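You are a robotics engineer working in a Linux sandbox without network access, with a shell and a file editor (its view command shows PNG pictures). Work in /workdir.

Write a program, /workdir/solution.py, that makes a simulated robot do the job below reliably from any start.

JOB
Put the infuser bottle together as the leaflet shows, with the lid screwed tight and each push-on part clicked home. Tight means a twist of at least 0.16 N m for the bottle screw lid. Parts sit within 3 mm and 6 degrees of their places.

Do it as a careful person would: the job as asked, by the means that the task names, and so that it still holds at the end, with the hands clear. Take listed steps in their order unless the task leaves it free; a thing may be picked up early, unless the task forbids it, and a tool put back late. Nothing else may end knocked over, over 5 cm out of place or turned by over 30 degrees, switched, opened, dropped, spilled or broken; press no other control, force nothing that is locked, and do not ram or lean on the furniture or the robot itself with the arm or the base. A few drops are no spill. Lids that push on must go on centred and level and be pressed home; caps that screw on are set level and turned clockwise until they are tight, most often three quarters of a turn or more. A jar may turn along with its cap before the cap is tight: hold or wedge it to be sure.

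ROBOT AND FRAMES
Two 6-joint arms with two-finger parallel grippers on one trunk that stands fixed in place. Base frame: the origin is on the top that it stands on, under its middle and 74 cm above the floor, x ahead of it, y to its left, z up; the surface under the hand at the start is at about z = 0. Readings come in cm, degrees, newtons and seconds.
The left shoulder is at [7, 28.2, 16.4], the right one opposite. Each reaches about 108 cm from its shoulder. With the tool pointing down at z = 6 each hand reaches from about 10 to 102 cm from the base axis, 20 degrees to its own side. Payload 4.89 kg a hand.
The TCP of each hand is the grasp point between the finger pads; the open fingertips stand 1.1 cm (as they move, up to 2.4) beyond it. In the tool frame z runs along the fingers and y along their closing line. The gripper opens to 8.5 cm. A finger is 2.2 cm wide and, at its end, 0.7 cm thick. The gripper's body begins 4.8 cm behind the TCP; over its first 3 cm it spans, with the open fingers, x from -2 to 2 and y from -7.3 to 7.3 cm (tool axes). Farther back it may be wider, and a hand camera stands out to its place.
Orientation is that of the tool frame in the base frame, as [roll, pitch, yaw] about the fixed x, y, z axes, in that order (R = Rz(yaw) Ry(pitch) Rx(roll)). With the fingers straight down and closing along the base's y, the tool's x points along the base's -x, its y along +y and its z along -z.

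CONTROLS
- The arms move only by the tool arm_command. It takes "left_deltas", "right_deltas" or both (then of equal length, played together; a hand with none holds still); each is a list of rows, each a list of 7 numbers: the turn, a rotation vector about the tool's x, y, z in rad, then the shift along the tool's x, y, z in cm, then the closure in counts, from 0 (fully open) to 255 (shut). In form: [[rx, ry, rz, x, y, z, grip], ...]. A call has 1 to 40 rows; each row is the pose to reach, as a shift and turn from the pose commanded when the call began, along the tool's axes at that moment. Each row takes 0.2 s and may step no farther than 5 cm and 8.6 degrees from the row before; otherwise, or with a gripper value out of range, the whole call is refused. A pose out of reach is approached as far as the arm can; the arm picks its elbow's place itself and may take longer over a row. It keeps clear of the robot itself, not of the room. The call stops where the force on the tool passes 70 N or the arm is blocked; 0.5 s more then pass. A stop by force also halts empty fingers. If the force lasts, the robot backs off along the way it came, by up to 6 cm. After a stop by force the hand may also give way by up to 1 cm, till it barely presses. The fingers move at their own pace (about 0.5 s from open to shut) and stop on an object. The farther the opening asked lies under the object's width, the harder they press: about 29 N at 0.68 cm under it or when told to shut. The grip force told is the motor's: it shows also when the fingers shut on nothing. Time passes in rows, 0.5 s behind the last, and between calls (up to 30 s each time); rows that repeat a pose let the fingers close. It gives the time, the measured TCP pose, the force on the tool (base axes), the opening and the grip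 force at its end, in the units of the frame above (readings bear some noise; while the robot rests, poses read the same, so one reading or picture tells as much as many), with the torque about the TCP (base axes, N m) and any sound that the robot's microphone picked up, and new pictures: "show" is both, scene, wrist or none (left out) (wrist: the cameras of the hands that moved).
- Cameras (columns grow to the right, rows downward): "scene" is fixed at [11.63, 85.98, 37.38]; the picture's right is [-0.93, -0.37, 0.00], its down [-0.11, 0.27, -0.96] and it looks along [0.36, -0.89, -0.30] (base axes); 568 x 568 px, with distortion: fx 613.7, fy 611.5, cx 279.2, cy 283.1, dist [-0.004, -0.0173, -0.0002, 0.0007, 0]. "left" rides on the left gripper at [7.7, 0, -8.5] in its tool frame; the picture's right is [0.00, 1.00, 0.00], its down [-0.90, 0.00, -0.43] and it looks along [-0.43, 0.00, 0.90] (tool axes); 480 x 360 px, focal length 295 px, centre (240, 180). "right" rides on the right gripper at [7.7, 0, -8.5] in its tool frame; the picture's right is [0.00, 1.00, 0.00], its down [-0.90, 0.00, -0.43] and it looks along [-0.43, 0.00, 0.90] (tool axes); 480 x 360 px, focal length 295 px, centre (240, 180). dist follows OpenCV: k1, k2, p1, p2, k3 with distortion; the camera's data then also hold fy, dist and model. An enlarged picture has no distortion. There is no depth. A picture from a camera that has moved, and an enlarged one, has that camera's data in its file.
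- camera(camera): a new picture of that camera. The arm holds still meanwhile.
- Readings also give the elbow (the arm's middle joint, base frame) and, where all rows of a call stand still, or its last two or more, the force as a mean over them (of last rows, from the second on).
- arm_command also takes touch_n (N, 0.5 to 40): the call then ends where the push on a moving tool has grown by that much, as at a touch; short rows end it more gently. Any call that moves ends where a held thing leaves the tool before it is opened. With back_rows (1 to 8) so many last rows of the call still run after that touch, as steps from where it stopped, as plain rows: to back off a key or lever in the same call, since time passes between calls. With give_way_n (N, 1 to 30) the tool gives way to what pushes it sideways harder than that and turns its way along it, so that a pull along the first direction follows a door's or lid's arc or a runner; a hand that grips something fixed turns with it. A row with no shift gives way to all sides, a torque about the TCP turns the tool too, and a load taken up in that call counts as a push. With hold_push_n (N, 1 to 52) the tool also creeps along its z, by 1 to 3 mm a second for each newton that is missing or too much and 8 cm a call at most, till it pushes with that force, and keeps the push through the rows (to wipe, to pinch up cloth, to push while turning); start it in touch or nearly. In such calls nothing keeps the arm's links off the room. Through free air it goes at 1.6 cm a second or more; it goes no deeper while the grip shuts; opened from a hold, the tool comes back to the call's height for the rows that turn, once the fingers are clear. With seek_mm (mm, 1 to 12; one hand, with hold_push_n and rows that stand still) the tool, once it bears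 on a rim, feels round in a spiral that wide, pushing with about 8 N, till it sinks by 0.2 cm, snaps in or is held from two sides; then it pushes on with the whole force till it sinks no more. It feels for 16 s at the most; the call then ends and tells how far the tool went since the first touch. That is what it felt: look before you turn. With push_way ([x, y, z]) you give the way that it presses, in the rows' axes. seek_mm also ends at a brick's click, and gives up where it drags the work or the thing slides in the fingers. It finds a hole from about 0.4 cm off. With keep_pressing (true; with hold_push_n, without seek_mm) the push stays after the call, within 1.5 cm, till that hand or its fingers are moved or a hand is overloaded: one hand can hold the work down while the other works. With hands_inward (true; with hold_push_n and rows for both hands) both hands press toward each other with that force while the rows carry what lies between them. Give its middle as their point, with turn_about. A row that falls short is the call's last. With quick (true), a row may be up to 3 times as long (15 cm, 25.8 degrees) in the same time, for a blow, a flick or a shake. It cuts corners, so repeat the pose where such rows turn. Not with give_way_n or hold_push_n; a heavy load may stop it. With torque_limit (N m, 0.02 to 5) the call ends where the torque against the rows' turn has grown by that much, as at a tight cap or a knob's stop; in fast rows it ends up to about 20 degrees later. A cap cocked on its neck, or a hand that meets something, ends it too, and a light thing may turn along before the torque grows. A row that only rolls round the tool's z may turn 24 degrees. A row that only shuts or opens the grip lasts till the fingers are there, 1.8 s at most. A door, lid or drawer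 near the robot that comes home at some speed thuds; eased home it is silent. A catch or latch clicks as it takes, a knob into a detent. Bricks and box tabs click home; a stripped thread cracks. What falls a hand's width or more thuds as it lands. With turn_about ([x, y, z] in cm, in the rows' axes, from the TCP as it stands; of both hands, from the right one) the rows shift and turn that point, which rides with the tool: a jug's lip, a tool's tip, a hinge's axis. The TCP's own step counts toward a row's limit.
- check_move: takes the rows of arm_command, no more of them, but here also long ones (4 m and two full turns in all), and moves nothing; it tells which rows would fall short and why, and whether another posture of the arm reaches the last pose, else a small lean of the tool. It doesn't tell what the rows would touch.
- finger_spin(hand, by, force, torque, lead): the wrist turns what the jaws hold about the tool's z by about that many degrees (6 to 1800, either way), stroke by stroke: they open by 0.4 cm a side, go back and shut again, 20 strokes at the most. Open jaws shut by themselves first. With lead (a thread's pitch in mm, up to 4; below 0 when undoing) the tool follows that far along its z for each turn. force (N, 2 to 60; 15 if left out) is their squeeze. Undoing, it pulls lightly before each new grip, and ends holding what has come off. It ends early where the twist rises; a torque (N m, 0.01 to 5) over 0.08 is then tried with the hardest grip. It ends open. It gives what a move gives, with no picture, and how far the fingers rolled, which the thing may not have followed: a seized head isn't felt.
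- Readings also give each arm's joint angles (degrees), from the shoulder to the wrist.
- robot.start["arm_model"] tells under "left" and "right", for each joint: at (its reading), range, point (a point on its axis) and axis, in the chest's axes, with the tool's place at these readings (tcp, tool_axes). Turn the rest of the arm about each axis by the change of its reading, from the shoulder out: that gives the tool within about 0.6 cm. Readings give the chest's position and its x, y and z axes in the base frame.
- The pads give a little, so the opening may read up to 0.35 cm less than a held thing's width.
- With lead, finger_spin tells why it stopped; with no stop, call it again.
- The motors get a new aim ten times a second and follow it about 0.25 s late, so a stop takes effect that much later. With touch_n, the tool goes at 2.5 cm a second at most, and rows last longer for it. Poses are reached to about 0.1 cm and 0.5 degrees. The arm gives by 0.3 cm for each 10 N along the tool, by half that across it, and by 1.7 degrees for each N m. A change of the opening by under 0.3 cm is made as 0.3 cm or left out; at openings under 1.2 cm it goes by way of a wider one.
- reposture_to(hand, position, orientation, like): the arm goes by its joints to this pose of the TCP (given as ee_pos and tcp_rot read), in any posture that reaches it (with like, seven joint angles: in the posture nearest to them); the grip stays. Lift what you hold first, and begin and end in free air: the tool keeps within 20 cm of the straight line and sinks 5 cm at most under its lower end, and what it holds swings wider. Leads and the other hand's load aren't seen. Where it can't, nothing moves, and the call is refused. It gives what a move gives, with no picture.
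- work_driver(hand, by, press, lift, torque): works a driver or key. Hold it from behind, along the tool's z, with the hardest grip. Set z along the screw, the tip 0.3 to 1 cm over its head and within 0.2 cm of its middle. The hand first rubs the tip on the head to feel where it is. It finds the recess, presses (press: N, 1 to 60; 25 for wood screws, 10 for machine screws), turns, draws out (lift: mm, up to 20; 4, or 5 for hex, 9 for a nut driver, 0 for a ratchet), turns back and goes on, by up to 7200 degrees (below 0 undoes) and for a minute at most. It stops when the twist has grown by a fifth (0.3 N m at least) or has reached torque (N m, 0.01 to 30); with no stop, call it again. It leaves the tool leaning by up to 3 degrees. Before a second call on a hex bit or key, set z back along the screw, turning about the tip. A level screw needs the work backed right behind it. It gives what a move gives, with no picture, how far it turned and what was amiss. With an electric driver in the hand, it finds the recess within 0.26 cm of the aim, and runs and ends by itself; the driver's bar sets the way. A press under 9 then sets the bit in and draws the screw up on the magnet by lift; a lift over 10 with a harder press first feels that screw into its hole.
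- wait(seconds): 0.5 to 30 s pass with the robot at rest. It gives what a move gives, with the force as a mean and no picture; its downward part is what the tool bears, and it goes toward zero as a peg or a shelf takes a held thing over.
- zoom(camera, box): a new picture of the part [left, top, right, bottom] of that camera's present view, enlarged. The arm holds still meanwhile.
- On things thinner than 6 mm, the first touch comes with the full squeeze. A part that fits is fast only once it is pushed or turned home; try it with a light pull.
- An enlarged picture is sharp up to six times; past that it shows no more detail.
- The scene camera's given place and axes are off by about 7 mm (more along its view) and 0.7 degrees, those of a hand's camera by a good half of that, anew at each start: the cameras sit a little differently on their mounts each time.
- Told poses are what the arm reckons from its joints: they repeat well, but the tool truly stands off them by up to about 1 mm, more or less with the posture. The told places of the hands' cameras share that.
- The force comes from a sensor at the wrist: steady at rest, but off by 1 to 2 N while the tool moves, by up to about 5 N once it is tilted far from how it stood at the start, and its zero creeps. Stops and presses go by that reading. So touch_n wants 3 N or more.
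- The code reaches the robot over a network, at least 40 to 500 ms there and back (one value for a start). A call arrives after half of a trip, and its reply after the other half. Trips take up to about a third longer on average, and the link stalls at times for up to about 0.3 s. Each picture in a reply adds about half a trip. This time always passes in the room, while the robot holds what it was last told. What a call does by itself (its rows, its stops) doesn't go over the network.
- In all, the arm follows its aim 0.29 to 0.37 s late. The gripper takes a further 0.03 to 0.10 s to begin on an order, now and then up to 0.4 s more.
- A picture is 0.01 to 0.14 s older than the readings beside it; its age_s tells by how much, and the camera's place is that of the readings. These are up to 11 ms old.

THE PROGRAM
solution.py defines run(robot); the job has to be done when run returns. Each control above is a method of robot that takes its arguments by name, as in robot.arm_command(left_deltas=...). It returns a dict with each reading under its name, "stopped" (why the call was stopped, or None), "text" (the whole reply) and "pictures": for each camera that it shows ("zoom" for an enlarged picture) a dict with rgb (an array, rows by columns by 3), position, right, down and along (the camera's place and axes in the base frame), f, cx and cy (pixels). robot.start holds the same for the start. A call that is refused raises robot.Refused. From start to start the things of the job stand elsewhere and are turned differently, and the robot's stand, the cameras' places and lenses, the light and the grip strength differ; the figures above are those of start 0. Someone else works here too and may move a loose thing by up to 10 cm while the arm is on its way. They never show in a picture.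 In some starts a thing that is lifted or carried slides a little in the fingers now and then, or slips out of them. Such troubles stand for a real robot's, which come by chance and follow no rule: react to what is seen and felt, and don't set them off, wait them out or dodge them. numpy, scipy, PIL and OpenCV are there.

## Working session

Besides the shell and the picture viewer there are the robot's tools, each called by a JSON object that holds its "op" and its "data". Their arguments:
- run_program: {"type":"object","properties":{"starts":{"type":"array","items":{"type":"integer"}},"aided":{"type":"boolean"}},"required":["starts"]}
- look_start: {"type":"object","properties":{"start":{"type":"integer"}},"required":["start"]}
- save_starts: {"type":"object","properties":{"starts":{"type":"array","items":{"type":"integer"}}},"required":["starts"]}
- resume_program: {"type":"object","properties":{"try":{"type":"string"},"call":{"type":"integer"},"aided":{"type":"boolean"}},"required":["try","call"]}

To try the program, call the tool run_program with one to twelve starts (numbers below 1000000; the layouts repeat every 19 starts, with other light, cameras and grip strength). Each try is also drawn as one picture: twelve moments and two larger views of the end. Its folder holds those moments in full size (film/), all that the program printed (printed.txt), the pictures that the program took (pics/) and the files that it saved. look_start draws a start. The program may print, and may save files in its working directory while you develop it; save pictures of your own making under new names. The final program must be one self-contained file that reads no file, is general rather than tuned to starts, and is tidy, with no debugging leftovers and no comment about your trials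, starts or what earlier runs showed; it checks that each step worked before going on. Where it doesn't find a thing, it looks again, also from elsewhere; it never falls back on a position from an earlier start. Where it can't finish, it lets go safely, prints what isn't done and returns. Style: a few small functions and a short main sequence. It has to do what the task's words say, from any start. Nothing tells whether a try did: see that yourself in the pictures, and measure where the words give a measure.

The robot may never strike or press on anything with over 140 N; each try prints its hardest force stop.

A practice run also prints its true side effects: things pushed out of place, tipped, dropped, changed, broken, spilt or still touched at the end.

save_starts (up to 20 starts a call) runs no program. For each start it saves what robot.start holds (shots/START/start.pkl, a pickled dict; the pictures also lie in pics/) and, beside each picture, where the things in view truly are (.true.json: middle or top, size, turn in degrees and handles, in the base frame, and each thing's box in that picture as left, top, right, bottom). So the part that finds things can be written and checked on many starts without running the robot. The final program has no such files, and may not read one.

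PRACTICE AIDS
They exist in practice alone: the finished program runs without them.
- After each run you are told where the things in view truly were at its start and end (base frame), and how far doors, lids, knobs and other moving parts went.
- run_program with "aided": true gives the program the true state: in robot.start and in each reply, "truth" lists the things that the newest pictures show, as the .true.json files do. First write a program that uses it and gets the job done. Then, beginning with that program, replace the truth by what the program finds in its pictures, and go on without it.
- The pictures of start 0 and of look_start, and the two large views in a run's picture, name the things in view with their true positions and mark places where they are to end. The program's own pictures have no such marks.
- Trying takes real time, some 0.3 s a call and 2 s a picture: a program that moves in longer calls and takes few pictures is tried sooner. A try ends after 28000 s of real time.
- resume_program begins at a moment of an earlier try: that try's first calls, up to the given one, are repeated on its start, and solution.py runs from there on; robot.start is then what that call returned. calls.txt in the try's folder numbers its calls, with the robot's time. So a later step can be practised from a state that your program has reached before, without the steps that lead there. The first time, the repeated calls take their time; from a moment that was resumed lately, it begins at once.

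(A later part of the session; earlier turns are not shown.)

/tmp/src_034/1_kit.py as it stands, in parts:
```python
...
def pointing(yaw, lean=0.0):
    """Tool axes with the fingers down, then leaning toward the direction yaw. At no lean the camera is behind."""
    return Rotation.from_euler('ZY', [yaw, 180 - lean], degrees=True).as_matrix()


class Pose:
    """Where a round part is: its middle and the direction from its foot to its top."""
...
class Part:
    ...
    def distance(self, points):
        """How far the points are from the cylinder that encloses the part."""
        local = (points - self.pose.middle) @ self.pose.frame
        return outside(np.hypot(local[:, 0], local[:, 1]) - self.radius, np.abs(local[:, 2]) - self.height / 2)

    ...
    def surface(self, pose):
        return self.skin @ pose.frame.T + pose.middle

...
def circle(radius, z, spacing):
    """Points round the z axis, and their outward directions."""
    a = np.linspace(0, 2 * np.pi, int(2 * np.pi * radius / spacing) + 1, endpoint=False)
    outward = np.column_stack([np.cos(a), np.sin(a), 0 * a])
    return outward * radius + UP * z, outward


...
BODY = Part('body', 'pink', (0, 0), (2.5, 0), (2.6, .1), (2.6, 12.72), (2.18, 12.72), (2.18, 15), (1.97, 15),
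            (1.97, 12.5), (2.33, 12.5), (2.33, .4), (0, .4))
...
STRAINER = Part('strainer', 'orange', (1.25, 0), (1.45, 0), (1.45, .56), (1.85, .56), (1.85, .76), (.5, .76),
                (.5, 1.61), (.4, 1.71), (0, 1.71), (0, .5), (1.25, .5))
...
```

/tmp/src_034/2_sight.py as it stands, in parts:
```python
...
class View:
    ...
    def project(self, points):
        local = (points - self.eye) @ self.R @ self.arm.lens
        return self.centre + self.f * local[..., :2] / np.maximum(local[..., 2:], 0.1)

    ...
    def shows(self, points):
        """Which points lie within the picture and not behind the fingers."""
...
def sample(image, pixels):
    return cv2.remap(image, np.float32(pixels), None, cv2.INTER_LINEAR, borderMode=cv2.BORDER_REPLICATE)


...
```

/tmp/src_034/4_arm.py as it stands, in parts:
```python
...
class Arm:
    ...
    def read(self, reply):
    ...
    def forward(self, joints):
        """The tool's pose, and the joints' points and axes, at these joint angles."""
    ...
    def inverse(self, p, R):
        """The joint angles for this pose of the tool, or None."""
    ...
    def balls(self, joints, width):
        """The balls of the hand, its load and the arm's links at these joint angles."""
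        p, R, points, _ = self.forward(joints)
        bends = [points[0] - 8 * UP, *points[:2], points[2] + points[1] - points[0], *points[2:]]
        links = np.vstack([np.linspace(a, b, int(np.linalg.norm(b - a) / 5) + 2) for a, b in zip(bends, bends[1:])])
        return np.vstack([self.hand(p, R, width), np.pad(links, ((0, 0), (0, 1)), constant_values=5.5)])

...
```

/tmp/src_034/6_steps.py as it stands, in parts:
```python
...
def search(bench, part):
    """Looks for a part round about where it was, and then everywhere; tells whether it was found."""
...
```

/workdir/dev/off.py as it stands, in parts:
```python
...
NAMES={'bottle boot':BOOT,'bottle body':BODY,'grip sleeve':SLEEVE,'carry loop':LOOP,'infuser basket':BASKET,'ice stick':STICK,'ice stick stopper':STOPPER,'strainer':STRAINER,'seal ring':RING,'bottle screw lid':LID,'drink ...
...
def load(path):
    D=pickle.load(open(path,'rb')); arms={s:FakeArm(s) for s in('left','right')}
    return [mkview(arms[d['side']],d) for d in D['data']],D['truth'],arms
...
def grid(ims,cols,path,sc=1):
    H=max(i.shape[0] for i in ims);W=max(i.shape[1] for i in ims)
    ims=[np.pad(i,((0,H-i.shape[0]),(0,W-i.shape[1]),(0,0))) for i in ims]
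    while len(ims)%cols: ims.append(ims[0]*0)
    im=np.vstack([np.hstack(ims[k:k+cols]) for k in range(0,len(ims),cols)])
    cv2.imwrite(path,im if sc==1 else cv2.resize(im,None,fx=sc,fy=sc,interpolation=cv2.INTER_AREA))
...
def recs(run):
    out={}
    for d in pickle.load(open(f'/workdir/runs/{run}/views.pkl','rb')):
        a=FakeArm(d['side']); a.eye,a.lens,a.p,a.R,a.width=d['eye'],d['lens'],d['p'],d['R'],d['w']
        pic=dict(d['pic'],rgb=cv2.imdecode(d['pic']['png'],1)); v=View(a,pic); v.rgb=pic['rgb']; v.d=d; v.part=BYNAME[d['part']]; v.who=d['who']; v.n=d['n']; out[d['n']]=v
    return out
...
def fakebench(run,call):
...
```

```bash
cd /workdir && grep -v "check:\|identify [^b]\|cand\|fit " runs/034_start36/log.txt | cut -c1-200 | head -70; grep -h "left the tool" runs/03[04]*/log.txt | cut -c1-150
```

```text
[3 4s]   l {'grip': 8.5, 'gf': 0.1} p [55.93  3.99 25.88] tip 24.75 w 8.51 F [0.1, -0.2, 0.2] Mz 0.0 j6 25.0  
[18 20s]   r {'grip': 8.5, 'gf': 0.0} p [ 44.01 -42.03  30.03] tip 28.90 w 8.51 F [0.5, 0.1, -0.5] Mz 0.01 j6 -20.7  
[32 34s] = identify boot [ 32.96 -10.93   2.15] tilt 0.9 err [-0.54  0.07  0.05] true tilt 0 -> True
[32 34s] = identify body [ 44.51 -13.32   3.06] tilt 89.2 err [-0.39  0.28 -0.44] true tilt 90 az -48 true yaw -50.0 -> True
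[70 96s] = identify body [ 44.83 -13.53   3.45] tilt 89.7 err [-0.07  0.07 -0.05] true tilt 90 az -48 true yaw -50.0 -> True
[70 96s]  handle -90.0 true -90.0
[70 96s] = identify basket [51.89 18.37  5.91] tilt 0.9 err [ 0.09 -0.03  0.11] true tilt 0 -> True
[70 96s] mount left [ 7.89  0.16 -8.53]
[70 96s] mount right [ 7.4  -0.11 -8.46]
[70 96s]  > approach body
[78 144s]   = identify body [ 44.87 -13.55   3.36] tilt 89.8 err [-0.03  0.05 -0.14] true tilt 90 az -48 true yaw -50.0 -> True
[80 144s]   = plan_grasp body [ 44.87 -13.55   3.36] tilt 89.8 err [-0.03  0.05 -0.14] true tilt 90 az -48 true yaw -50.0 -> ('right', (180, -45, 10.5))
[86 155s]  > pick body
[90 164s]     r {'touch_n': 4} p [ 47.46 -16.46   4.45] tip 2.60 w 6.31 F [1.8, 3.8, -2.2] Mz 0.36 j6 37.8  
[94 169s]     r {'grip': 4.2, 'gf': 24.8} p [ 47.49 -16.47   4.44] tip 2.35 w 5.21 F [1.7, 4.3, -2.1] Mz 0.36 j6 37.4  
[97 173s]  > put_down body right
[99 178s]     r {} p [ 43.84 -43.28  21.02] tip 18.77 w 4.22 F [1.5, -1.1, 1.7] Mz -0.02 j6 34.5 stopped in row 20 (right hand): the held thing left the tool thud
[99 178s]  ! put_down the body slipped out of the fingers
[99 178s] ! mount the body slipped out of the fingers
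[99 178s] > recover body
[102 184s]    l {'grip': 8.5, 'gf': 0.0} p [44.11 42.05 29.6 ] tip 28.47 w 8.51 F [0.0, -0.2, 0.1] Mz -0.03 j6 -21.2  
[117 199s]    r {'grip': 8.5, 'gf': 0.0} p [ 43.98 -41.97  30.03] tip 28.90 w 8.51 F [0.7, -0.4, -0.3] Mz 0.01 j6 -20.6  
[131 212s]  = identify body [ 44.47 -42.28   8.23] tilt 0.2 err [ 0.07 -0.08 -0.17] true tilt 0 -> True
[131 212s]   handle -90.0 true -90.0
[131 212s]  = identify basket [51.9  18.35  5.85] tilt 0.7 err [ 0.1  -0.05  0.05] true tilt 0 -> True
[131 212s]  > search body
[137 246s]   = identify body [ 44.33 -42.24   8.44] tilt 0.2 err [-0.07 -0.04  0.04] true tilt 0 -> True
[143 263s]   = identify body [ 44.4  -42.19   8.33] tilt 0.1 err [ 0.    0.01 -0.07] true tilt 0 -> True
[143 263s]  > approach body
[145 263s]   = plan_grasp body [ 44.4  -42.19   8.33] tilt 0.1 err [ 0.    0.01 -0.07] true tilt 0 -> ('right', (330, 0, 10.5))
[151 275s]  > pick body
[153 280s]     r {'touch_n': 4} p [ 44.4  -42.22  16.51] tip 14.53 w 5.74 F [0.6, 0.2, 0.2] Mz 0.02 j6 9.7  
[157 285s]     r {'grip': 3.43, 'gf': 25.4} p [ 44.27 -42.19  16.51] tip 14.30 w 4.45 F [0.4, -0.2, 0.1] Mz 0.02 j6 8.9  
[158 287s]     r {} p [ 44.31 -42.2   20.52] tip 18.18 w 3.46 F [0.3, -0.4, -0.3] Mz 0.0 j6 8.9 stopped in row 3 (right hand): the held thing left the tool; 
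[158 287s]  ! pick the body slipped out of the fingers
[158 287s] ! mount the body slipped out of the fingers
[158 287s] > recover body
[161 291s]    l {'grip': 8.5, 'gf': 0.1} p [43.96 41.96 29.92] tip 28.79 w 8.51 F [0.0, -0.3, 0.1] Mz 0.01 j6 -20.4  
[176 306s]    r {'grip': 8.5, 'gf': 0.1} p [ 43.98 -41.99  30.  ] tip 28.87 w 8.51 F [0.4, -0.4, -0.3] Mz 0.0 j6 -20.3  
[190 319s]  = identify body [ 44.5  -42.17   8.23] tilt 0.2 err [ 0.1  -0.17 -0.17] true tilt 0 -> True
[190 319s]   handle -90.0 true -90.0
[190 319s]  = identify basket [51.86 18.37  5.9 ] tilt 0.9 err [ 0.06 -0.03  0.1 ] true tilt 0 -> True
[190 319s]  > search body
[196 365s]   = identify body [ 44.42 -42.07   8.33] tilt 0.3 err [ 0.02 -0.07 -0.07] true tilt 0 -> True
[202 382s]   = identify body [ 44.44 -42.02   8.35] tilt 0.1 err [ 0.04 -0.02 -0.05] true tilt 0 -> True
[202 382s]  > approach body
[204 382s]   = plan_grasp body [ 44.44 -42.02   8.35] tilt 0.1 err [ 0.04 -0.02 -0.05] true tilt 0 -> ('right', (300, 0, 10.5))
[210 392s]  > pick body
[213 398s]     r {'touch_n': 4} p [ 44.45 -42.06  16.59] tip 14.61 w 5.74 F [0.5, -0.5, 0.1] Mz 0.02 j6 39.2  
[217 404s]     r {'grip': 3.43, 'gf': 26.4} p [ 44.42 -42.15  16.59] tip 14.38 w 4.48 F [0.9, -0.4, 1.2] Mz 0.01 j6 39.6  
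[218 405s]  > carry_over body right
[228 413s]   = check_load body [ 33.54 -11.02  12.95] tilt 0.1 err [ 0.04 -0.02 -0.05] true tilt 0 -> 
[231 419s]  > lower body right
[235 428s]     r {'touch_n': 4} p [ 33.61 -11.01  17.12] tip 14.91 w 4.48 F [0.5, -0.5, 0.8] Mz 0.02 j6 44.7 stopped in row 22 (right hand): the force on the tool change 
[236 430s]    r {'hold_push_n': 14} p [ 33.66 -10.98  17.08] tip 14.87 w 4.48 F [0.5, -1.6, 13.0] Mz 0.02 j6 44.8  
[237 433s]    r {'hold_push_n': 22} p [ 33.67 -10.99  16.76] tip 14.55 w 4.48 F [0.5, -0.9, 18.7] Mz -0.02 j6 44.7  snap
[238 436s]    r {'grip': 5.23, 'gf': 0.1} p [ 33.66 -11.    16.77] tip 14.70 w 5.28 F [1.1, -0.5, -0.1] Mz 0.01 j6 44.7  
[240 438s] = mount body [ 33.63 -10.93   8.57] tilt 0.2 err [ 0.13  0.07 -4.43] true tilt 0 -> True
[240 438s]  > approach sleeve
[244 442s]   = plan_grasp sleeve [42.71 -2.99  3.51] tilt 1.2 err [0.01 0.01 0.11] true tilt 0 -> ('left', (315, 0, np.float64(2.48)))
[250 450s]  > pick sleeve
[253 455s]     l {'touch_n': 4} p [44.68 -1.1   7.05] tip 4.61 w 1.79 F [0.5, 0.0, 0.1] Mz 0.01 j6 -10.2  
[256 460s]     l {'grip': 0.0, 'gf': 26.4} p [44.62 -1.11  7.06] tip 4.62 w 0.57 F [0.1, -0.2, 0.0] Mz -0.01 j6 -9.9  
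[259 464s]  > carry_over sleeve left
[269 471s]   = check_load sleeve [ 33.63 -10.93  21.01] tilt 0.4 err [-0.07 -0.03  0.01] true tilt 1 -> 
[272 476s]  > lower sleeve left
[276 488s]     l {'touch_n': 4} p [35.89 -9.69 18.78] tip 16.34 w 0.53 F [0.2, 0.4, 3.5] Mz -0.01 j6 -13.0  
[278 491s]    l {'grip': 1.37, 'gf': 0.0} p [35.93 -9.67 18.79] tip 16.34 w 1.41 F [1.3, 0.3, 3.8] Mz -0.02 j6 -13.1  
[286 498s]  = is_seated sleeve [ 33.52 -10.96   5.73] tilt 0.3 err [ 0.02  0.04 -0.07] true tilt 0 -> True
[287 500s] = mount sleeve [ 33.52 -10.96   5.73] tilt 0.3 err [ 0.02  0.04 -0.07] true tilt 0 -> True
[232 337s]    r {} p [30.28 27.28 14.16] tip 11.97 w 4.64 F [0.0, 0.2, 0.1] Mz -0.01 j6 85.1 stopped in row 5 (right hand): the held thing left the to
[371 456s]     r {} p [32.49 -1.84 25.21] tip 22.79 w 0.0 F [-1.2, 0.1, -0.1] Mz 0.0 j6 -4.9 stopped in row 9 (right hand): the held thing left the to
[310 488s]     r {} p [23.64 -0.84 29.3 ] tip 26.85 w 1.6 F [-0.3, -0.2, -0.1] Mz -0.02 j6 4.2 stopped in row 3 (right hand): the held thing left the 
[99 178s]     r {} p [ 43.84 -43.28  21.02] tip 18.77 w 4.22 F [1.5, -1.1, 1.7] Mz -0.02 j6 34.5 stopped in row 20 (right hand): the held thing left t
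[158 287s]     r {} p [ 44.31 -42.2   20.52] tip 18.18 w 3.46 F [0.3, -0.4, -0.3] Mz 0.0 j6 8.9 stopped in row 3 (right hand): the held thing left the
[570 805s]     r {} p [33.62  7.18 25.3 ] tip 22.88 w 0.0 F [-0.2, 0.4, -0.2] Mz -0.02 j6 16.6 stopped in row 8 (right hand): the held thing left the 
```

```bash
cd /workdir && cat > /tmp/a.py <<'E'
exec(open('/workdir/dev/off.py').read())
V=recs('034_start18')
for n in sorted(V)[:34]:
    v=V[n]; print(n,v.who,v.part.name,round(v.f),v.rgb.shape,v.p)
ims=[]
for n in (20,21):
    v=V[n]; ims.append(v.rgb[::-1,::-1,::-1])
V=recs('034_start10')
ns=[n for n in sorted(V) if V[n].part is STRAINER and V[n].who=='recognise']
print([(n,round(V[n].f)) for n in ns][:20])
k=[n for n in ns if V[n].f>600][:2]
ims+=[V[n].rgb[::-1,::-1,::-1] for n in k]
grid(ims,2,'/tmp/v.png')
E
python /tmp/a.py
```

```text
0 recognise body 295 (360, 480, 3) [38.98 32.99 32.95]
1 recognise body 295 (360, 480, 3) [38.99 10.99 33.01]
2 recognise boot 295 (360, 480, 3) [31.04 10.96 33.02]
3 recognise boot 295 (360, 480, 3) [32.98 33.01 32.86]
4 recognise boot 295 (360, 480, 3) [ 39.02 -33.03  33.04]
5 recognise boot 295 (360, 480, 3) [ 39.11 -10.94  32.86]
6 recognise boot 295 (360, 480, 3) [ 31.06 -11.05  33.06]
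7 recognise boot 295 (360, 480, 3) [ 32.99 -32.97  32.98]
20 recognise body 471 (360, 480, 3) [43.13  6.61 21.83]
21 recognise body 471 (360, 480, 3) [37.3   6.89 21.89]
22 approach body 385 (360, 480, 3) [40.46  6.71 13.75]
23 approach body 405 (360, 480, 3) [40.35  1.23 10.83]
24 check_load body 295 (360, 480, 3) [35.21 20.13 14.13]
25 approach body 633 (360, 480, 3) [40.35 19.48 22.9 ]
26 approach body 663 (360, 480, 3) [34.54 20.96 20.88]
27 recognise body 295 (360, 480, 3) [34.54 13.18 39.13]
28 recognise body 295 (360, 480, 3) [34.62 28.78 39.17]
29 recognise body 471 (360, 480, 3) [32.33 21.88 27.26]
30 recognise body 471 (360, 480, 3) [33.87 23.37 27.14]
31 approach body 421 (360, 480, 3) [36.39  6.06 12.18]
32 approach body 402 (360, 480, 3) [40.1  11.44 12.66]
33 check_load body 295 (360, 480, 3) [36.56 21.79  6.04]
34 recognise body 471 (360, 480, 3) [35.49 18.26 21.98]
35 recognise body 471 (360, 480, 3) [33.6  23.74 22.  ]
36 recognise body 295 (360, 480, 3) [39.   32.96 32.93]
37 recognise body 295 (360, 480, 3) [38.95 11.   32.97]
38 recognise body 295 (360, 480, 3) [31.02 11.06 33.1 ]
39 recognise body 295 (360, 480, 3) [32.98 32.93 32.91]
40 recognise ice stick 295 (360, 480, 3) [ 38.92 -32.99  32.97]
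41 recognise sleeve 295 (360, 480, 3) [ 39.04 -11.    33.05]
42 recognise body 295 (360, 480, 3) [ 31.04 -11.02  32.98]
43 recognise ice stick 295 (360, 480, 3) [ 32.96 -32.99  33.01]
44 recognise body 295 (360, 480, 3) [36.66 13.78 33.75]
45 recognise body 295 (360, 480, 3) [31.76 28.44 33.59]
[(67, 295), (68, 295), (71, 295), (72, 295), (73, 295), (74, 295), (75, 295), (77, 295), (78, 295), (81, 295), (82, 295), (83, 295), (84, 295), (85, 295), (88, 295), (89, 295), (92, 295), (93, 295), (94, 295), (96, 295)]
```

View /tmp/v.png

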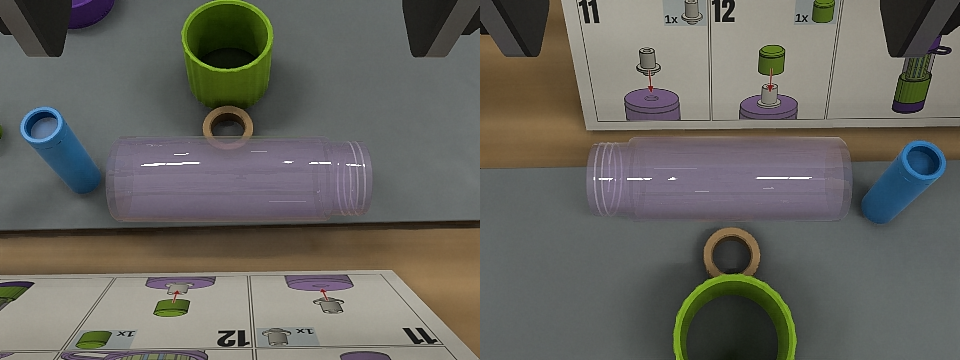

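```bash
cd /workdir && cat > /tmp/a.py <<'E'
exec(open('/workdir/dev/off.py').read())
import os,re
def ribbing(pose,views):
    rings=np.array([circle(2.2,z,0.3)[0] for z in np.arange(5.3,7.1,0.1)])@pose.frame.T+pose.middle
    out=[]
    for v in views:
        out.append(np.median(np.abs(np.diff(sample(v.log[...,1],v.project(rings)),axis=0))))
    return np.array(out)
for run in sorted(glob.glob('runs/03[04]_start*')):
    if not os.path.exists(run+'/views.pkl'): continue
    V=recs(run[5:]); L=open(run+'/log.txt').read()
    ns=[n for n in sorted(V) if V[n].part is BODY and V[n].who=='recognise' and V[n].f>300]
    ap=[n for n in sorted(V) if V[n].part is BODY and V[n].who=='approach']
    for a in ns:
        if a+1 not in ns or a-1 in ns and (a-ns[0])%2: continue
        nx=[n for n in ap if n>a]
        if not nx: continue
        pose=Pose(*V[nx[0]].d['poses']['body'])
        vs=[V[a],V[a+1]]
        print(run[5:],a,'tilt %.0f'%pose.tilt,ribbing(pose,vs)*100,ribbing(Pose(pose.middle,-pose.axis),vs)*100, 'wide',np.mean(ribbing(pose,[V[n] for n in range(8) if n in V and V[n].shows(BODY.surface(pose)[::99]).all()]))*100,np.mean(ribbing(Pose(pose.middle,-pose.axis),[V[n] for n in range(8) if n in V and V[n].shows(BODY.surface(pose)[::99]).all()]))*100)
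E
python /tmp/a.py 2>&1 | grep -v Warn
```

```text
030_start0 20 tilt 90 [2.13 1.42] [0.62 0.56] wide 0.9466012 0.5445639
030_start1 30 tilt 89 [2.33 2.7 ] [0.42 0.4 ] wide 1.6213417 0.33738613
030_start12 20 tilt 90 [2.96 2.  ] [1.24 1.08] wide 0.96286136 0.62623024
030_start2 20 tilt 90 [2.04 1.96] [0.86 0.83] wide 1.6319036 0.5697489
030_start6 20 tilt 90 [1.37 1.6 ] [0.59 0.59] wide 1.1650879 0.34982365
034_start1 20 tilt 89 [2.8  2.23] [0.39 0.36] wide 1.5788794 0.31421185
034_start18 20 tilt 92 [0.42 0.44] [1.67 2.07] wide 0.5211512 1.3505936
034_start18 29 tilt 178 [1.06 0.86] [0.33 0.31] wide 0.056648254 0.15027523
034_start2 20 tilt 90 [2.06 2.07] [0.85 0.78] wide 1.5012503 0.56767464
034_start22 20 tilt 90 [2.06 2.4 ] [0.6  0.65] wide 0.7870197 0.30241013
034_start26 20 tilt 91 [2.27 2.02] [0.77 0.69] wide 1.0309536 0.8715312
034_start28 20 tilt 90 [2.12 2.15] [1.02 1.1 ] wide 1.3285398 0.5119562
034_start32 20 tilt 90 [2.17 1.96] [1.19 1.17] wide 1.1705875 0.8974314
034_start34 20 tilt 90 [1.64 2.  ] [0.63 0.58] wide 1.5969634 0.4232645
034_start36 20 tilt 90 [2.11 2.18] [0.51 0.54] wide 1.1671305 0.4035592
034_start36 34 tilt 0 [1.81 1.85] [0.24 0.24] wide 0.47192574 0.060224533
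034_start36 48 tilt 0 [1.78 2.18] [0.23 0.22] wide 0.45318604 0.06289482
034_start6 20 tilt 90 [1.4  1.65] [0.51 0.56] wide 1.2387276 0.34243268
```

```bash
cd /workdir && ls runs/034_start2 | head -30; sed -n 286,295p runs/034_start2/calls.txt | cut -c1-250; grep -n "blocked" runs/034_start18/log.txt | head -4 | cut -c1-200; grep -n "plan_grasp" runs/034_start18/log.txt | head -5 | cut -c1-220; cat > /tmp/a.py <<'E'
exec(open('/workdir/dev/off.py').read())
for run,call,p,az,st in (('034_start2',280,[42.2,37.71,14.22],5,(180,-45)),):
    b=fakebench(run,call); a=b.arms[0]
    print(b.top.centre,b.top.leaflet)
    R=pointing(st[0]+az+180,st[1]); j=a.inverse(np.array(p),R); print(j); print(a.forward(j)[2])
    bl=a.balls(j,4.7); d=b.top.distance(bl[:,:3])[1]-bl[:,3]; k=np.argsort(d)[:3]; print(bl[k],d[k])
import json
for n in (2,18,0,1):
    t=json.load(open(glob.glob(f'/workdir/shots/{n}/pics/*scene.true.json')[0]))
    t=t if isinstance(t,list) else t.get('things',t)
    print(n,[(x['name'],x.get('centre') or x.get('top'),x.get('size')) for x in t if x['name'] not in NAMES])
E
python /tmp/a.py
```

```text
calls.txt
film
film.png
log.txt
pics
printed.txt
solution.py
state_105.pkl
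state_145.pkl
state_195.pkl
state_242.pkl
state_280.pkl
state_336.pkl
state_392.pkl
state_448.pkl
state_504.pkl
state_70.pkl
views.pkl
286 394.7 s zoom
287 397.3 s check_move
288 397.3 s check_move
289 397.4 s check_move
290 402.4 s arm_command
291 402.4 s check_move
292 404.3 s arm_command
293 404.4 s check_move
294 406.3 s arm_command
295 407.9 s arm_command
85:[170 338s]     l {} p [42.76 24.51 16.35] tip 14.51 w 6.33 F [-0.4, 2.9, -2.3] Mz 0.22 j6 8.3 stopped in row 18 (left hand): the arm was blocked (hand on  
86:[172 340s]     l {} p [43.59 24.66 16.24] tip 14.40 w 6.33 F [-0.9, 1.2, -2.6] Mz 0.09 j6 10.7 stopped in row 2 (left hand): the arm was blocked (hand on s 
87:[174 341s]     l {} p [43.51 24.64 16.36] tip 14.52 w 6.33 F [-1.0, 2.6, -2.7] Mz 0.23 j6 10.9 stopped in row 2 (left hand): the arm was blocked (hand on s 
88:[174 341s]  ! approach the left arm was held up: stopped in row 2 (left hand): the arm was blocked (hand on something outside); the commanded pose is now the measured one
27:[81 167s]   = plan_grasp body [40.36  6.69  3.28] tilt 92.0 err [ 0.06 -0.01 -0.22] true tilt 90 az -91 true yaw 121.0 -> ('right', (0, 12, 11.3))
45:[114 226s]   = plan_grasp body [34.54 20.98  8.4 ] tilt 0.0 err [-0.16  0.08 -1.4 ] true tilt 176 -> ('left', (345, 0, 10.5))
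62:[134 259s]   = plan_grasp body [34.85 20.69  8.2 ] tilt 178.3 err [-0.15  0.19 -0.2 ] true tilt 180 az -91 true yaw -49.0 -> ('left', (300, -55, 10.5))
84:[168 327s]   = plan_grasp body [34.3  20.95  3.37] tilt 90.6 err [-0.1  -0.05 -0.13] true tilt 90 az 20 true yaw 110.0 -> ('left', (180, -45, 10.5))
118:[224 450s]   = plan_grasp body [34.28 20.99  3.46] tilt 91.0 err [-0.12 -0.01 -0.04] true tilt 90 az 20 true yaw 110.0 -> ('left', (180, -45, 10.5))
[27.75  4.25] 4.25
[-11.57  14.13 105.29  74.6   94.63  -4.65]
[[ 5.99 41.98 16.41]
 [ 8.76 28.46 16.41]
 [16.29 43.37 57.63]
 [49.75 50.22 38.38]
 [52.29 37.78 38.38]
 [52.2  38.58 24.26]]
[[56.99 39.   29.06  3.9 ]
 [54.88 38.82 26.94  3.9 ]
 [43.92 42.53 16.35  1.4 ]] [3.86 5.97 6.44]
2 [('bottle leaflet', [54.8, 4.0, 13.3], [42.0, 19.3, 26.5]), ('yellow stock tumbler', [58.5, 50.5, 4.5], [6.8, 6.8, 9.0]), ('purple stock tumbler', [58.0, -42.5, 4.5], [6.8, 6.8, 9.0]), ('blue stock tumbler', [48.5, 57.5, 4.5], [6.8, 6.8, 9.0]), ('green stock tumbler', [57.0, 59.0, 4.5], [6.8, 6.8, 9.0]), ('red stock tumbler', [57.5, -51.0, 4.5], [6.8, 6.8, 9.0])]
18 [('bottle leaflet', [54.9, -5.0, 13.3], [42.0, 19.3, 26.5]), ('purple stock tumbler', [58.0, -52.5, 4.5], [6.8, 6.8, 9.0]), ('red stock tumbler', [57.5, -61.0, 4.5], [6.8, 6.8, 9.0])]
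0 [('yellow stock tumbler', [68.5, 50.5, 4.5], [6.8, 6.8, 9.0]), ('bottle leaflet', [64.4, 5.2, 13.3], [42.0, 19.3, 26.5]), ('blue stock tumbler', [58.5, 57.5, 4.5], [6.8, 6.8, 9.0]), ('green stock tumbler', [67.0, 59.0, 4.5], [6.8, 6.8, 9.0]), ('purple stock tumbler', [68.0, -42.5, 4.5], [6.8, 6.8, 9.0])]
1 [('bottle leaflet', [54.2, 0.4, 13.3], [42.0, 19.3, 26.5]), ('yellow stock tumbler', [58.5, 45.5, 4.5], [6.8, 6.8, 9.0]), ('purple stock tumbler', [58.0, -47.5, 4.5], [6.8, 6.8, 9.0]), ('blue stock tumbler', [48.5, 52.5, 4.5], [6.8, 6.8, 9.0]), ('bottle work board', [27.5, -1.0, 1.1], [76.0, 30.0, 2.1]), ('green stock tumbler', [57.0, 54.0, 4.5], [6.8, 6.8, 9.0])]
```

```bash
cd /workdir && cp -r src /tmp/src_034b && grep -h "{} p" runs/03[04]*/log.txt | grep -v "left the to" | cut -c1-20,90-200 | sed 's/.*j6 [-0-9.]* //' | sed 's/row [0-9]*/row/' | sort | uniq -c; python - <<'E'
import re,glob,collections
W=collections.defaultdict(list)
for f in glob.glob('/workdir/runs/03[04]*/log.txt'):
    L=open(f).read().splitlines(); part=None;last=None
    for l in L:
        if '> pick' in l: part=l.split('> pick ')[1]; last=None
        elif part and "'grip'" in l: last=float(re.search(r' w ([0-9.]+)',l).group(1))
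        elif part and ('> carry_over' in l or '> put_down' in l or '> hold_b' in l):
            W[part+(' (lying)' if 'put_down' in l else '')].append(last); part=None
for k,v in W.items(): print(k,sorted(v))
E
cat dev/trace.txt
```

```text
      1 [170 338s]     l {}  8.3 stopped in row (left hand): the arm was blocked (hand on  
      1 [172 340s]     l {}  10.7 stopped in row (left hand): the arm was blocked (hand on s 
      1 [174 341s]     l {}  10.9 stopped in row (left hand): the arm was blocked (hand on s 
      1 [226 461s]     l {} 8.5 stopped in row (left hand): the arm was blocked (hand on  
      1 [228 463s]     l {}  10.9 stopped in row (left hand): the arm was blocked (hand on s 
      1 [230 464s]     l {}  11.1 stopped in row (left hand): the arm was blocked (hand on s 
      1 [282 583s]     l {}  8.4 stopped in row (left hand): the arm was blocked (hand on  
      1 [284 585s]     l {} 10.3 stopped in row (left hand): the arm was blocked (hand on s 
      1 [286 587s]     l {} 10.7 stopped in row (left hand): the arm was blocked (hand on s 
      1 [290 402s]     l {} -11.6 stopped in row (left hand): the arm was blocked (hand on  
      1 [292 404s]     l {} -8.4 stopped in row (left hand): the arm was blocked (hand on s 
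      1 [294 406s]     l {} 7.2 stopped in row (left hand): the arm was blocked (hand on s 
      1 [338 705s]     l {}  8.0 stopped in row (left hand): the arm was blocked (hand on  
      1 [340 707s]     l {}  10.4 stopped in row (left hand): the arm was blocked (hand on s 
      1 [342 709s]     l {}  10.7 stopped in row (left hand): the arm was blocked (hand on s 
      1 [346 515s]     l {} -11.7 stopped in row (left hand): the arm was blocked (hand on  
      1 [348 517s]     l {} -9.1 stopped in row (left hand): the arm was blocked (hand on s 
      1 [350 519s]     l {} 7.4 stopped in row (left hand): the arm was blocked (hand on s 
      1 [402 628s]     l {} -11.0 stopped in row (left hand): the arm was blocked (hand on  
      1 [404 630s]     l {} -8.9 stopped in row (left hand): the arm was blocked (hand on s 
      1 [406 632s]     l {} 7.5 stopped in row (left hand): the arm was blocked (hand on s 
      1 [458 736s]     l {} -11.3 stopped in row (left hand): the arm was blocked (hand on  
      1 [460 737s]     l {} -10.9 stopped in row (left hand): the arm was blocked (hand on s 
      1 [462 739s]     l {} -8.6 stopped in row (left hand): the arm was blocked (hand on s 
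      1 [514 845s]     l {} -12.2 stopped in row (left hand): the arm was blocked (hand on  
      1 [516 847s]     l {} -9.7 stopped in row (left hand): the arm was blocked (hand on s 
      1 [518 849s]     l {} .1 stopped in row (left hand): the arm was blocked (hand on s 
body (lying) [4.48, 5.13, 5.15, 5.18, 5.19, 5.19, 5.19, 5.2, 5.2, 5.2, 5.2, 5.2, 5.2, 5.21, 5.21, 5.21]
body [4.44, 4.45, 4.45, 4.45, 4.47, 4.47, 4.47, 4.47, 4.47, 4.47, 4.48, 4.48, 4.48, 4.48, 4.49, 4.49, 4.49]
sleeve [0.51, 0.51, 0.51, 0.51, 0.52, 0.52, 0.53, 0.53, 0.53, 0.53, 0.53, 0.55, 0.56, 0.56, 0.57, 0.57, 0.57]
carry loop [5.53, 5.57, 5.57, 5.57, 5.57, 5.59, 5.6, 5.6, 5.6, 5.6, 5.6, 5.6, 5.61, 5.61, 5.61, 5.62]
basket (lying) [3.63, 3.65]
basket [3.63, 3.64, 3.64, 3.64, 3.65, 3.67, 3.67, 3.68, 3.68, 3.68, 3.68, 3.69, 3.69]
ice stick [2.11, 2.15, 2.15, 2.16, 2.16, 2.16, 2.16, 2.16, 2.17, 2.2, 2.21, 2.21, 2.21]
stopper [1.15, 1.16, 1.19, 1.2, 1.2, 1.2, 1.2, 1.2, 1.21, 1.21, 1.22, 1.22, 1.37]
strainer [0.99, 0.99, 0.99, 0.99, 0.99, 0.99, 0.99, 1.01, 1.01, 1.01, 1.01, 1.01, 1.01, 1.01]
seal ring [1.87, 1.91, 1.91, 1.91, 1.91, 1.92, 1.92, 1.93, 1.94, 1.95, 1.96]
lid [5.49, 5.51, 5.51, 5.52, 5.52, 5.54, 5.56, 5.57, 5.59, 5.6, 5.61]
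spout [1.31, 1.37, 1.37, 1.37, 1.39, 1.4, 1.41, 1.44, 1.44, 1.45]
cap [2.22, 2.27, 2.27, 2.27, 2.28, 2.28, 2.29, 2.29, 2.29, 2.29]
cap (lying) [2.29]
spout (lying) [1.33, 1.36, 1.39, 1.4, 1.45]
strainer (lying) [3.64, 3.64, 3.64, 3.64, 3.67, 3.67]
TRACE='search approach pick put_down carry_over lower press stroke_down hold_bottle screw_tight recover'
QUIET='identify plan_grasp is_seated mount check_load'
```

```bash
cd /workdir && awk '/> approach strainer/{f=1} f' runs/034_start6/log.txt | cut -c1-175 | grep -v "check:\|identify [^s]\|identify se\|identify sp\|'grip': 8.5" | grep -v "cand.*score 0.[0-3]" | head -75
```

```text
[404 554s]  > approach strainer
[406 554s]   = plan_grasp strainer [32.49 -7.93  2.64] tilt 0.3 err [-0.01  0.07  0.04] true tilt 0 -> ('right', (30, 0, 0.66))
[412 560s]   fit approach strainer [71, 72] score 0.56 moved [ 0.06  0.   -0.11] [32.55 -7.93  2.53] tilt 0.3 err [ 0.05  0.07 -0.07] true tilt 0
[412 560s]   fit approach strainer [71, 72] score 0.56 moved [ 0.06  0.   -0.11] [32.55 -7.93  2.53] tilt 0.3 err [ 0.05  0.07 -0.07] true tilt 0
[412 560s]   fit approach strainer [72] score 0.41 moved [-0.01  0.01  0.  ] [32.54 -7.92  2.53] tilt 0.2 err [ 0.04  0.08 -0.07] true tilt 0
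[412 560s]   fit approach strainer [71, 72] score 0.56 moved [ 0.01 -0.01 -0.  ] [32.55 -7.93  2.53] tilt 0.2 err [ 0.05  0.07 -0.07] true tilt 0
[412 560s]   fit approach strainer [71, 72] score 0.56 moved [ 0.  0. -0.] [32.55 -7.93  2.53] tilt 0.0 err [ 0.05  0.07 -0.07] true tilt 0
[412 560s]  > pick strainer
[414 564s]     r {'touch_n': 4} p [32.58 -7.92  5.14] tip 2.71 w 2.2 F [0.4, 0.4, 0.4] Mz 0.0 j6 3.9  
[418 569s]     r {'grip': 0.0, 'gf': 26.6} p [32.6  -7.91  5.12] tip 2.67 w 1.01 F [-0.1, 0.2, 0.3] Mz -0.02 j6 3.8  
[421 573s]  > carry_over strainer right
[430 579s]   fit locate_bottle basket [73, 74, 75] score 0.40 moved [ 0.02 -0.12  0.06] [28.53  4.11 12.71] tilt 0.0 err [0.03 0.01 0.01] true tilt 0
[430 579s]   fit locate_bottle basket [73, 74, 75] score 0.40 moved [ 0.02 -0.12  0.06] [28.54  4.11 12.71] tilt 0.0 err [0.04 0.01 0.01] true tilt 0
[430 579s]   fit locate_bottle basket [73, 74, 75] score 0.41 moved [-0.   -0.    0.04] [28.53  4.11 12.74] tilt 0.0 err [0.03 0.01 0.04] true tilt 0
[431 579s]    fit check_load strainer [76] score 0.44 moved [ 0.02  0.   -0.01] [28.52  4.26 20.51] tilt 0.3 err [0.02 0.06 0.01] true tilt 0
[431 579s]    fit check_load strainer [76] score 0.48 moved [0.03 0.01 0.01] [28.53  4.27 20.53] tilt 2.0 err [0.03 0.07 0.03] true tilt 0
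[431 579s]   = check_load strainer [28.5   4.26 20.52] tilt 0.1 err [0.   0.06 0.02] true tilt 0 -> 
[434 585s]  > lower strainer right
[438 591s]     r {'touch_n': 4} p [28.58  4.15 20.94] tip 18.49 w 1.01 F [0.0, 0.3, 1.2] Mz 0.0 j6 3.8 stopped in row 10 (right hand): the force on the tool change 
[445 601s]     r {'touch_n': 4} p [28.65  4.2  20.96] tip 18.51 w 1.01 F [0.1, -0.3, 1.1] Mz 0.01 j6 3.7 stopped in row 10 (right hand): the force on the tool change 
[450 608s]     r {'touch_n': 4} p [28.66  4.23 20.96] tip 18.51 w 1.01 F [0.2, 0.2, 1.2] Mz 0.0 j6 3.8 stopped in row 10 (right hand): the force on the tool change 
[454 615s]     r {'touch_n': 4} p [28.5   4.19 20.97] tip 18.52 w 1.01 F [0.0, 0.0, 1.2] Mz 0.01 j6 3.8 stopped in row 10 (right hand): the force on the tool change 
[460 624s]     r {'touch_n': 4} p [28.58  4.09 20.95] tip 18.50 w 1.01 F [0.4, 0.5, 0.9] Mz 0.01 j6 3.7 stopped in row 10 (right hand): the force on the tool change 
[465 632s]     r {'touch_n': 4} p [28.73  4.24 20.95] tip 18.50 w 1.01 F [0.1, -0.1, 1.6] Mz 0.0 j6 3.7 stopped in row 10 (right hand): the force on the tool change 
[470 639s]     r {'touch_n': 4} p [28.58  4.3  20.95] tip 18.50 w 1.01 F [0.4, 0.2, 1.1] Mz 0.0 j6 3.9 stopped in row 10 (right hand): the force on the tool change 
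[475 647s]     r {'touch_n': 4} p [28.41  4.24 20.96] tip 18.51 w 1.01 F [0.4, 0.1, 1.1] Mz 0.0 j6 4.0 stopped in row 10 (right hand): the force on the tool change 
[480 654s]     r {'touch_n': 4} p [28.45  4.04 21.43] tip 18.98 w 1.01 F [0.4, 0.3, 1.0] Mz 0.0 j6 3.8 stopped in row 7 (right hand): the force on the tool changed 
[483 659s]     r {'touch_n': 4} p [28.58  4.   20.95] tip 18.50 w 1.01 F [0.2, -0.2, 0.7] Mz 0.0 j6 3.7 stopped in row 12 (right hand): the force on the tool change 
[488 666s]     r {'touch_n': 4} p [28.71  4.07 20.96] tip 18.51 w 1.01 F [0.1, 0.1, 1.5] Mz -0.01 j6 3.6 stopped in row 9 (right hand): the force on the tool changed 
[492 671s]  ! lower the strainer does not go in
[492 671s] ! mount the strainer does not go in
[492 671s] > recover strainer
[492 671s]  > put_down strainer right
[495 675s]    fit check_load strainer [77] score 0.48 moved [ 0.02  0.   -0.02] [31.73 22.02  3.39] tilt 0.2 err [ 0.03  0.12 -0.01] true tilt 0
[495 675s]    fit check_load strainer [77] score 0.43 moved [ 0.09  0.09 -0.1 ] [31.8  22.11  3.31] tilt 1.8 err [ 0.1   0.21 -0.09] true tilt 0
[495 675s]   = check_load strainer [31.71 22.02  3.41] tilt 0.2 err [0.01 0.12 0.01] true tilt 0 -> 
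[499 682s]     r {'touch_n': 4} p [31.76 22.05  4.36] tip 1.91 w 1.01 F [0.1, 0.7, 0.5] Mz 0.0 j6 11.7 stopped in row 13 (right hand): the force on the tool change 
[500 684s]     r {'grip': 0.9, 'gf': 0.0} p [31.76 22.05  4.35] tip 1.90 w 1.01 F [0.2, 0.4, 0.3] Mz 0.0 j6 11.7  
[501 686s]     r {'grip': 1.3, 'gf': 0.0} p [31.76 22.05  4.35] tip 1.90 w 1.28 F [0.2, 0.3, 0.2] Mz 0.0 j6 11.7  
[502 687s]     r {'grip': 2.4, 'gf': 0.0} p [31.76 22.05  4.35] tip 1.93 w 2.39 F [0.0, 0.4, 0.0] Mz 0.0 j6 11.7  
[537 726s]  = identify strainer [31.65 21.93  1.95] tilt 0.5 err [-0.05  0.03  0.15] true tilt 0 -> True
[537 726s]  > search strainer
[543 755s]    cand strainer score 0.41 lik 0.43 [31.73 21.95  1.71] tilt 0.1 err [ 0.03  0.05 -0.09] true tilt 0
[543 755s]    cand strainer score 0.40 lik 0.41 [31.39 22.08  2.62] tilt 0.6 err [-0.31  0.18  0.82] true tilt 0
[543 755s]   = identify strainer [31.73 21.95  1.71] tilt 0.1 err [ 0.03  0.05 -0.09] true tilt 0 -> True
[549 770s]    cand strainer score 0.51 lik 0.87 [31.72 21.91  1.71] tilt 0.1 err [ 0.02  0.01 -0.09] true tilt 0
[549 770s]    cand strainer score 0.52 lik 0.87 [31.72 21.91  1.72] tilt 0.1 err [ 0.02  0.01 -0.08] true tilt 0
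[549 770s]   = identify strainer [31.72 21.91  1.71] tilt 0.1 err [ 0.02  0.01 -0.09] true tilt 0 -> True
[549 770s]  > approach strainer
[553 780s]   = plan_grasp strainer [31.72 21.91  1.71] tilt 0.1 err [ 0.02  0.01 -0.09] true tilt 0 -> ('right', (45, 0, 0.66))
[559 790s]   fit approach strainer [90, 91] score 0.58 moved [-0.03  0.07  0.08] [31.69 21.98  1.8 ] tilt 0.4 err [-0.01  0.08 -0.  ] true tilt 0
[559 790s]   fit approach strainer [90, 91] score 0.59 moved [-0.03  0.07  0.09] [31.69 21.98  1.8 ] tilt 0.5 err [-0.01  0.08 -0.  ] true tilt 0
[559 790s]   fit approach strainer [91] score 0.50 moved [ 0.01 -0.   -0.  ] [31.7  21.98  1.8 ] tilt 0.4 err [ 0.    0.08 -0.  ] true tilt 0
[559 790s]   fit approach strainer [90, 91] score 0.58 moved [-0.01  0.    0.  ] [31.69 21.98  1.8 ] tilt 0.5 err [-0.01  0.08 -0.  ] true tilt 0
[559 790s]   fit approach strainer [90, 91] score 0.58 moved [-0.   -0.   -0.01] [31.69 21.98  1.79] tilt 0.0 err [-0.01  0.08 -0.01] true tilt 0
[559 790s]  > pick strainer
[563 796s]     r {'touch_n': 4} p [31.73 21.93  4.43] tip 2.00 w 2.16 F [-0.4, 0.2, 0.5] Mz 0.01 j6 12.0  
[567 801s]     r {'grip': 0.0, 'gf': 26.8} p [31.69 22.    4.5 ] tip 2.05 w 1.01 F [-0.1, -0.1, 0.2] Mz 0.0 j6 11.6  
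[568 802s]  > carry_over strainer right
[570 805s]     r {} p [33.62  7.18 25.3 ] tip 22.88 w 0.0 F [-0.2, 0.4, -0.2] Mz -0.02 j6 16.6 stopped in row 8 (right hand): the held thing left the tool; thud
[570 805s]  ! carry_over the strainer slipped out of the fingers
[570 805s] ! mount the strainer slipped out of the fingers
[570 805s] > recover strainer
[602 838s]  = identify strainer [27.8  12.7   2.37] tilt 46.2 err [-0.2   0.2   0.57] true tilt 148 az 147 true yaw -145.0 -> True
[602 838s]  > search strainer
[608 874s]    cand strainer score 0.47 lik 0.66 [28.24 12.63  2.37] tilt 55.5 err [0.24 0.13 0.57] true tilt 148 az -0 true yaw -145.0
[608 874s]    cand strainer score 0.58 lik 0.79 [28.02 12.38  1.57] tilt 140.1 err [ 0.02 -0.12 -0.23] true tilt 148 az -33 true yaw -145.0
[608 874s]    cand strainer score 0.54 lik 0.79 [27.82 12.71  2.49] tilt 50.2 err [-0.18  0.21  0.69] true tilt 148 az 122 true yaw -145.0
[608 874s]    cand strainer score 0.45 lik 0.72 [27.69 12.49  1.66] tilt 143.8 err [-0.31 -0.01 -0.14] true tilt 148 az 158 true yaw -145.0
[608 874s]    cand strainer score 0.50 lik 0.75 [28.02 12.38  1.67] tilt 145.4 err [ 0.02 -0.12 -0.13] true tilt 148 az -83 true yaw -145.0
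[608 874s]    cand strainer score 0.40 lik 0.61 [27.73 11.92  2.47] tilt 50.5 err [-0.27 -0.58  0.67] true tilt 148 az -59 true yaw -145.0
[608 874s]    cand strainer score 0.43 lik 0.66 [27.94 12.34  1.52] tilt 179.7 err [-0.06 -0.16 -0.28] true tilt 148 az -49 true yaw -145.0
[608 874s]    cand strainer score 0.40 lik 0.64 [27.74 12.81  2.6 ] tilt 0.4 err [-0.26  0.31  0.8 ] true tilt 148
[608 874s]   = identify strainer [28.02 12.38  1.57] tilt 140.1 err [ 0.02 -0.12 -0.23] true tilt 148 az -33 true yaw -145.0 -> True
[614 888s]    cand strainer score 0.52 lik 0.88 [27.98 12.48  1.79] tilt 148.3 err [-0.02 -0.02 -0.01] true tilt 148 az -47 true yaw -145.0
```

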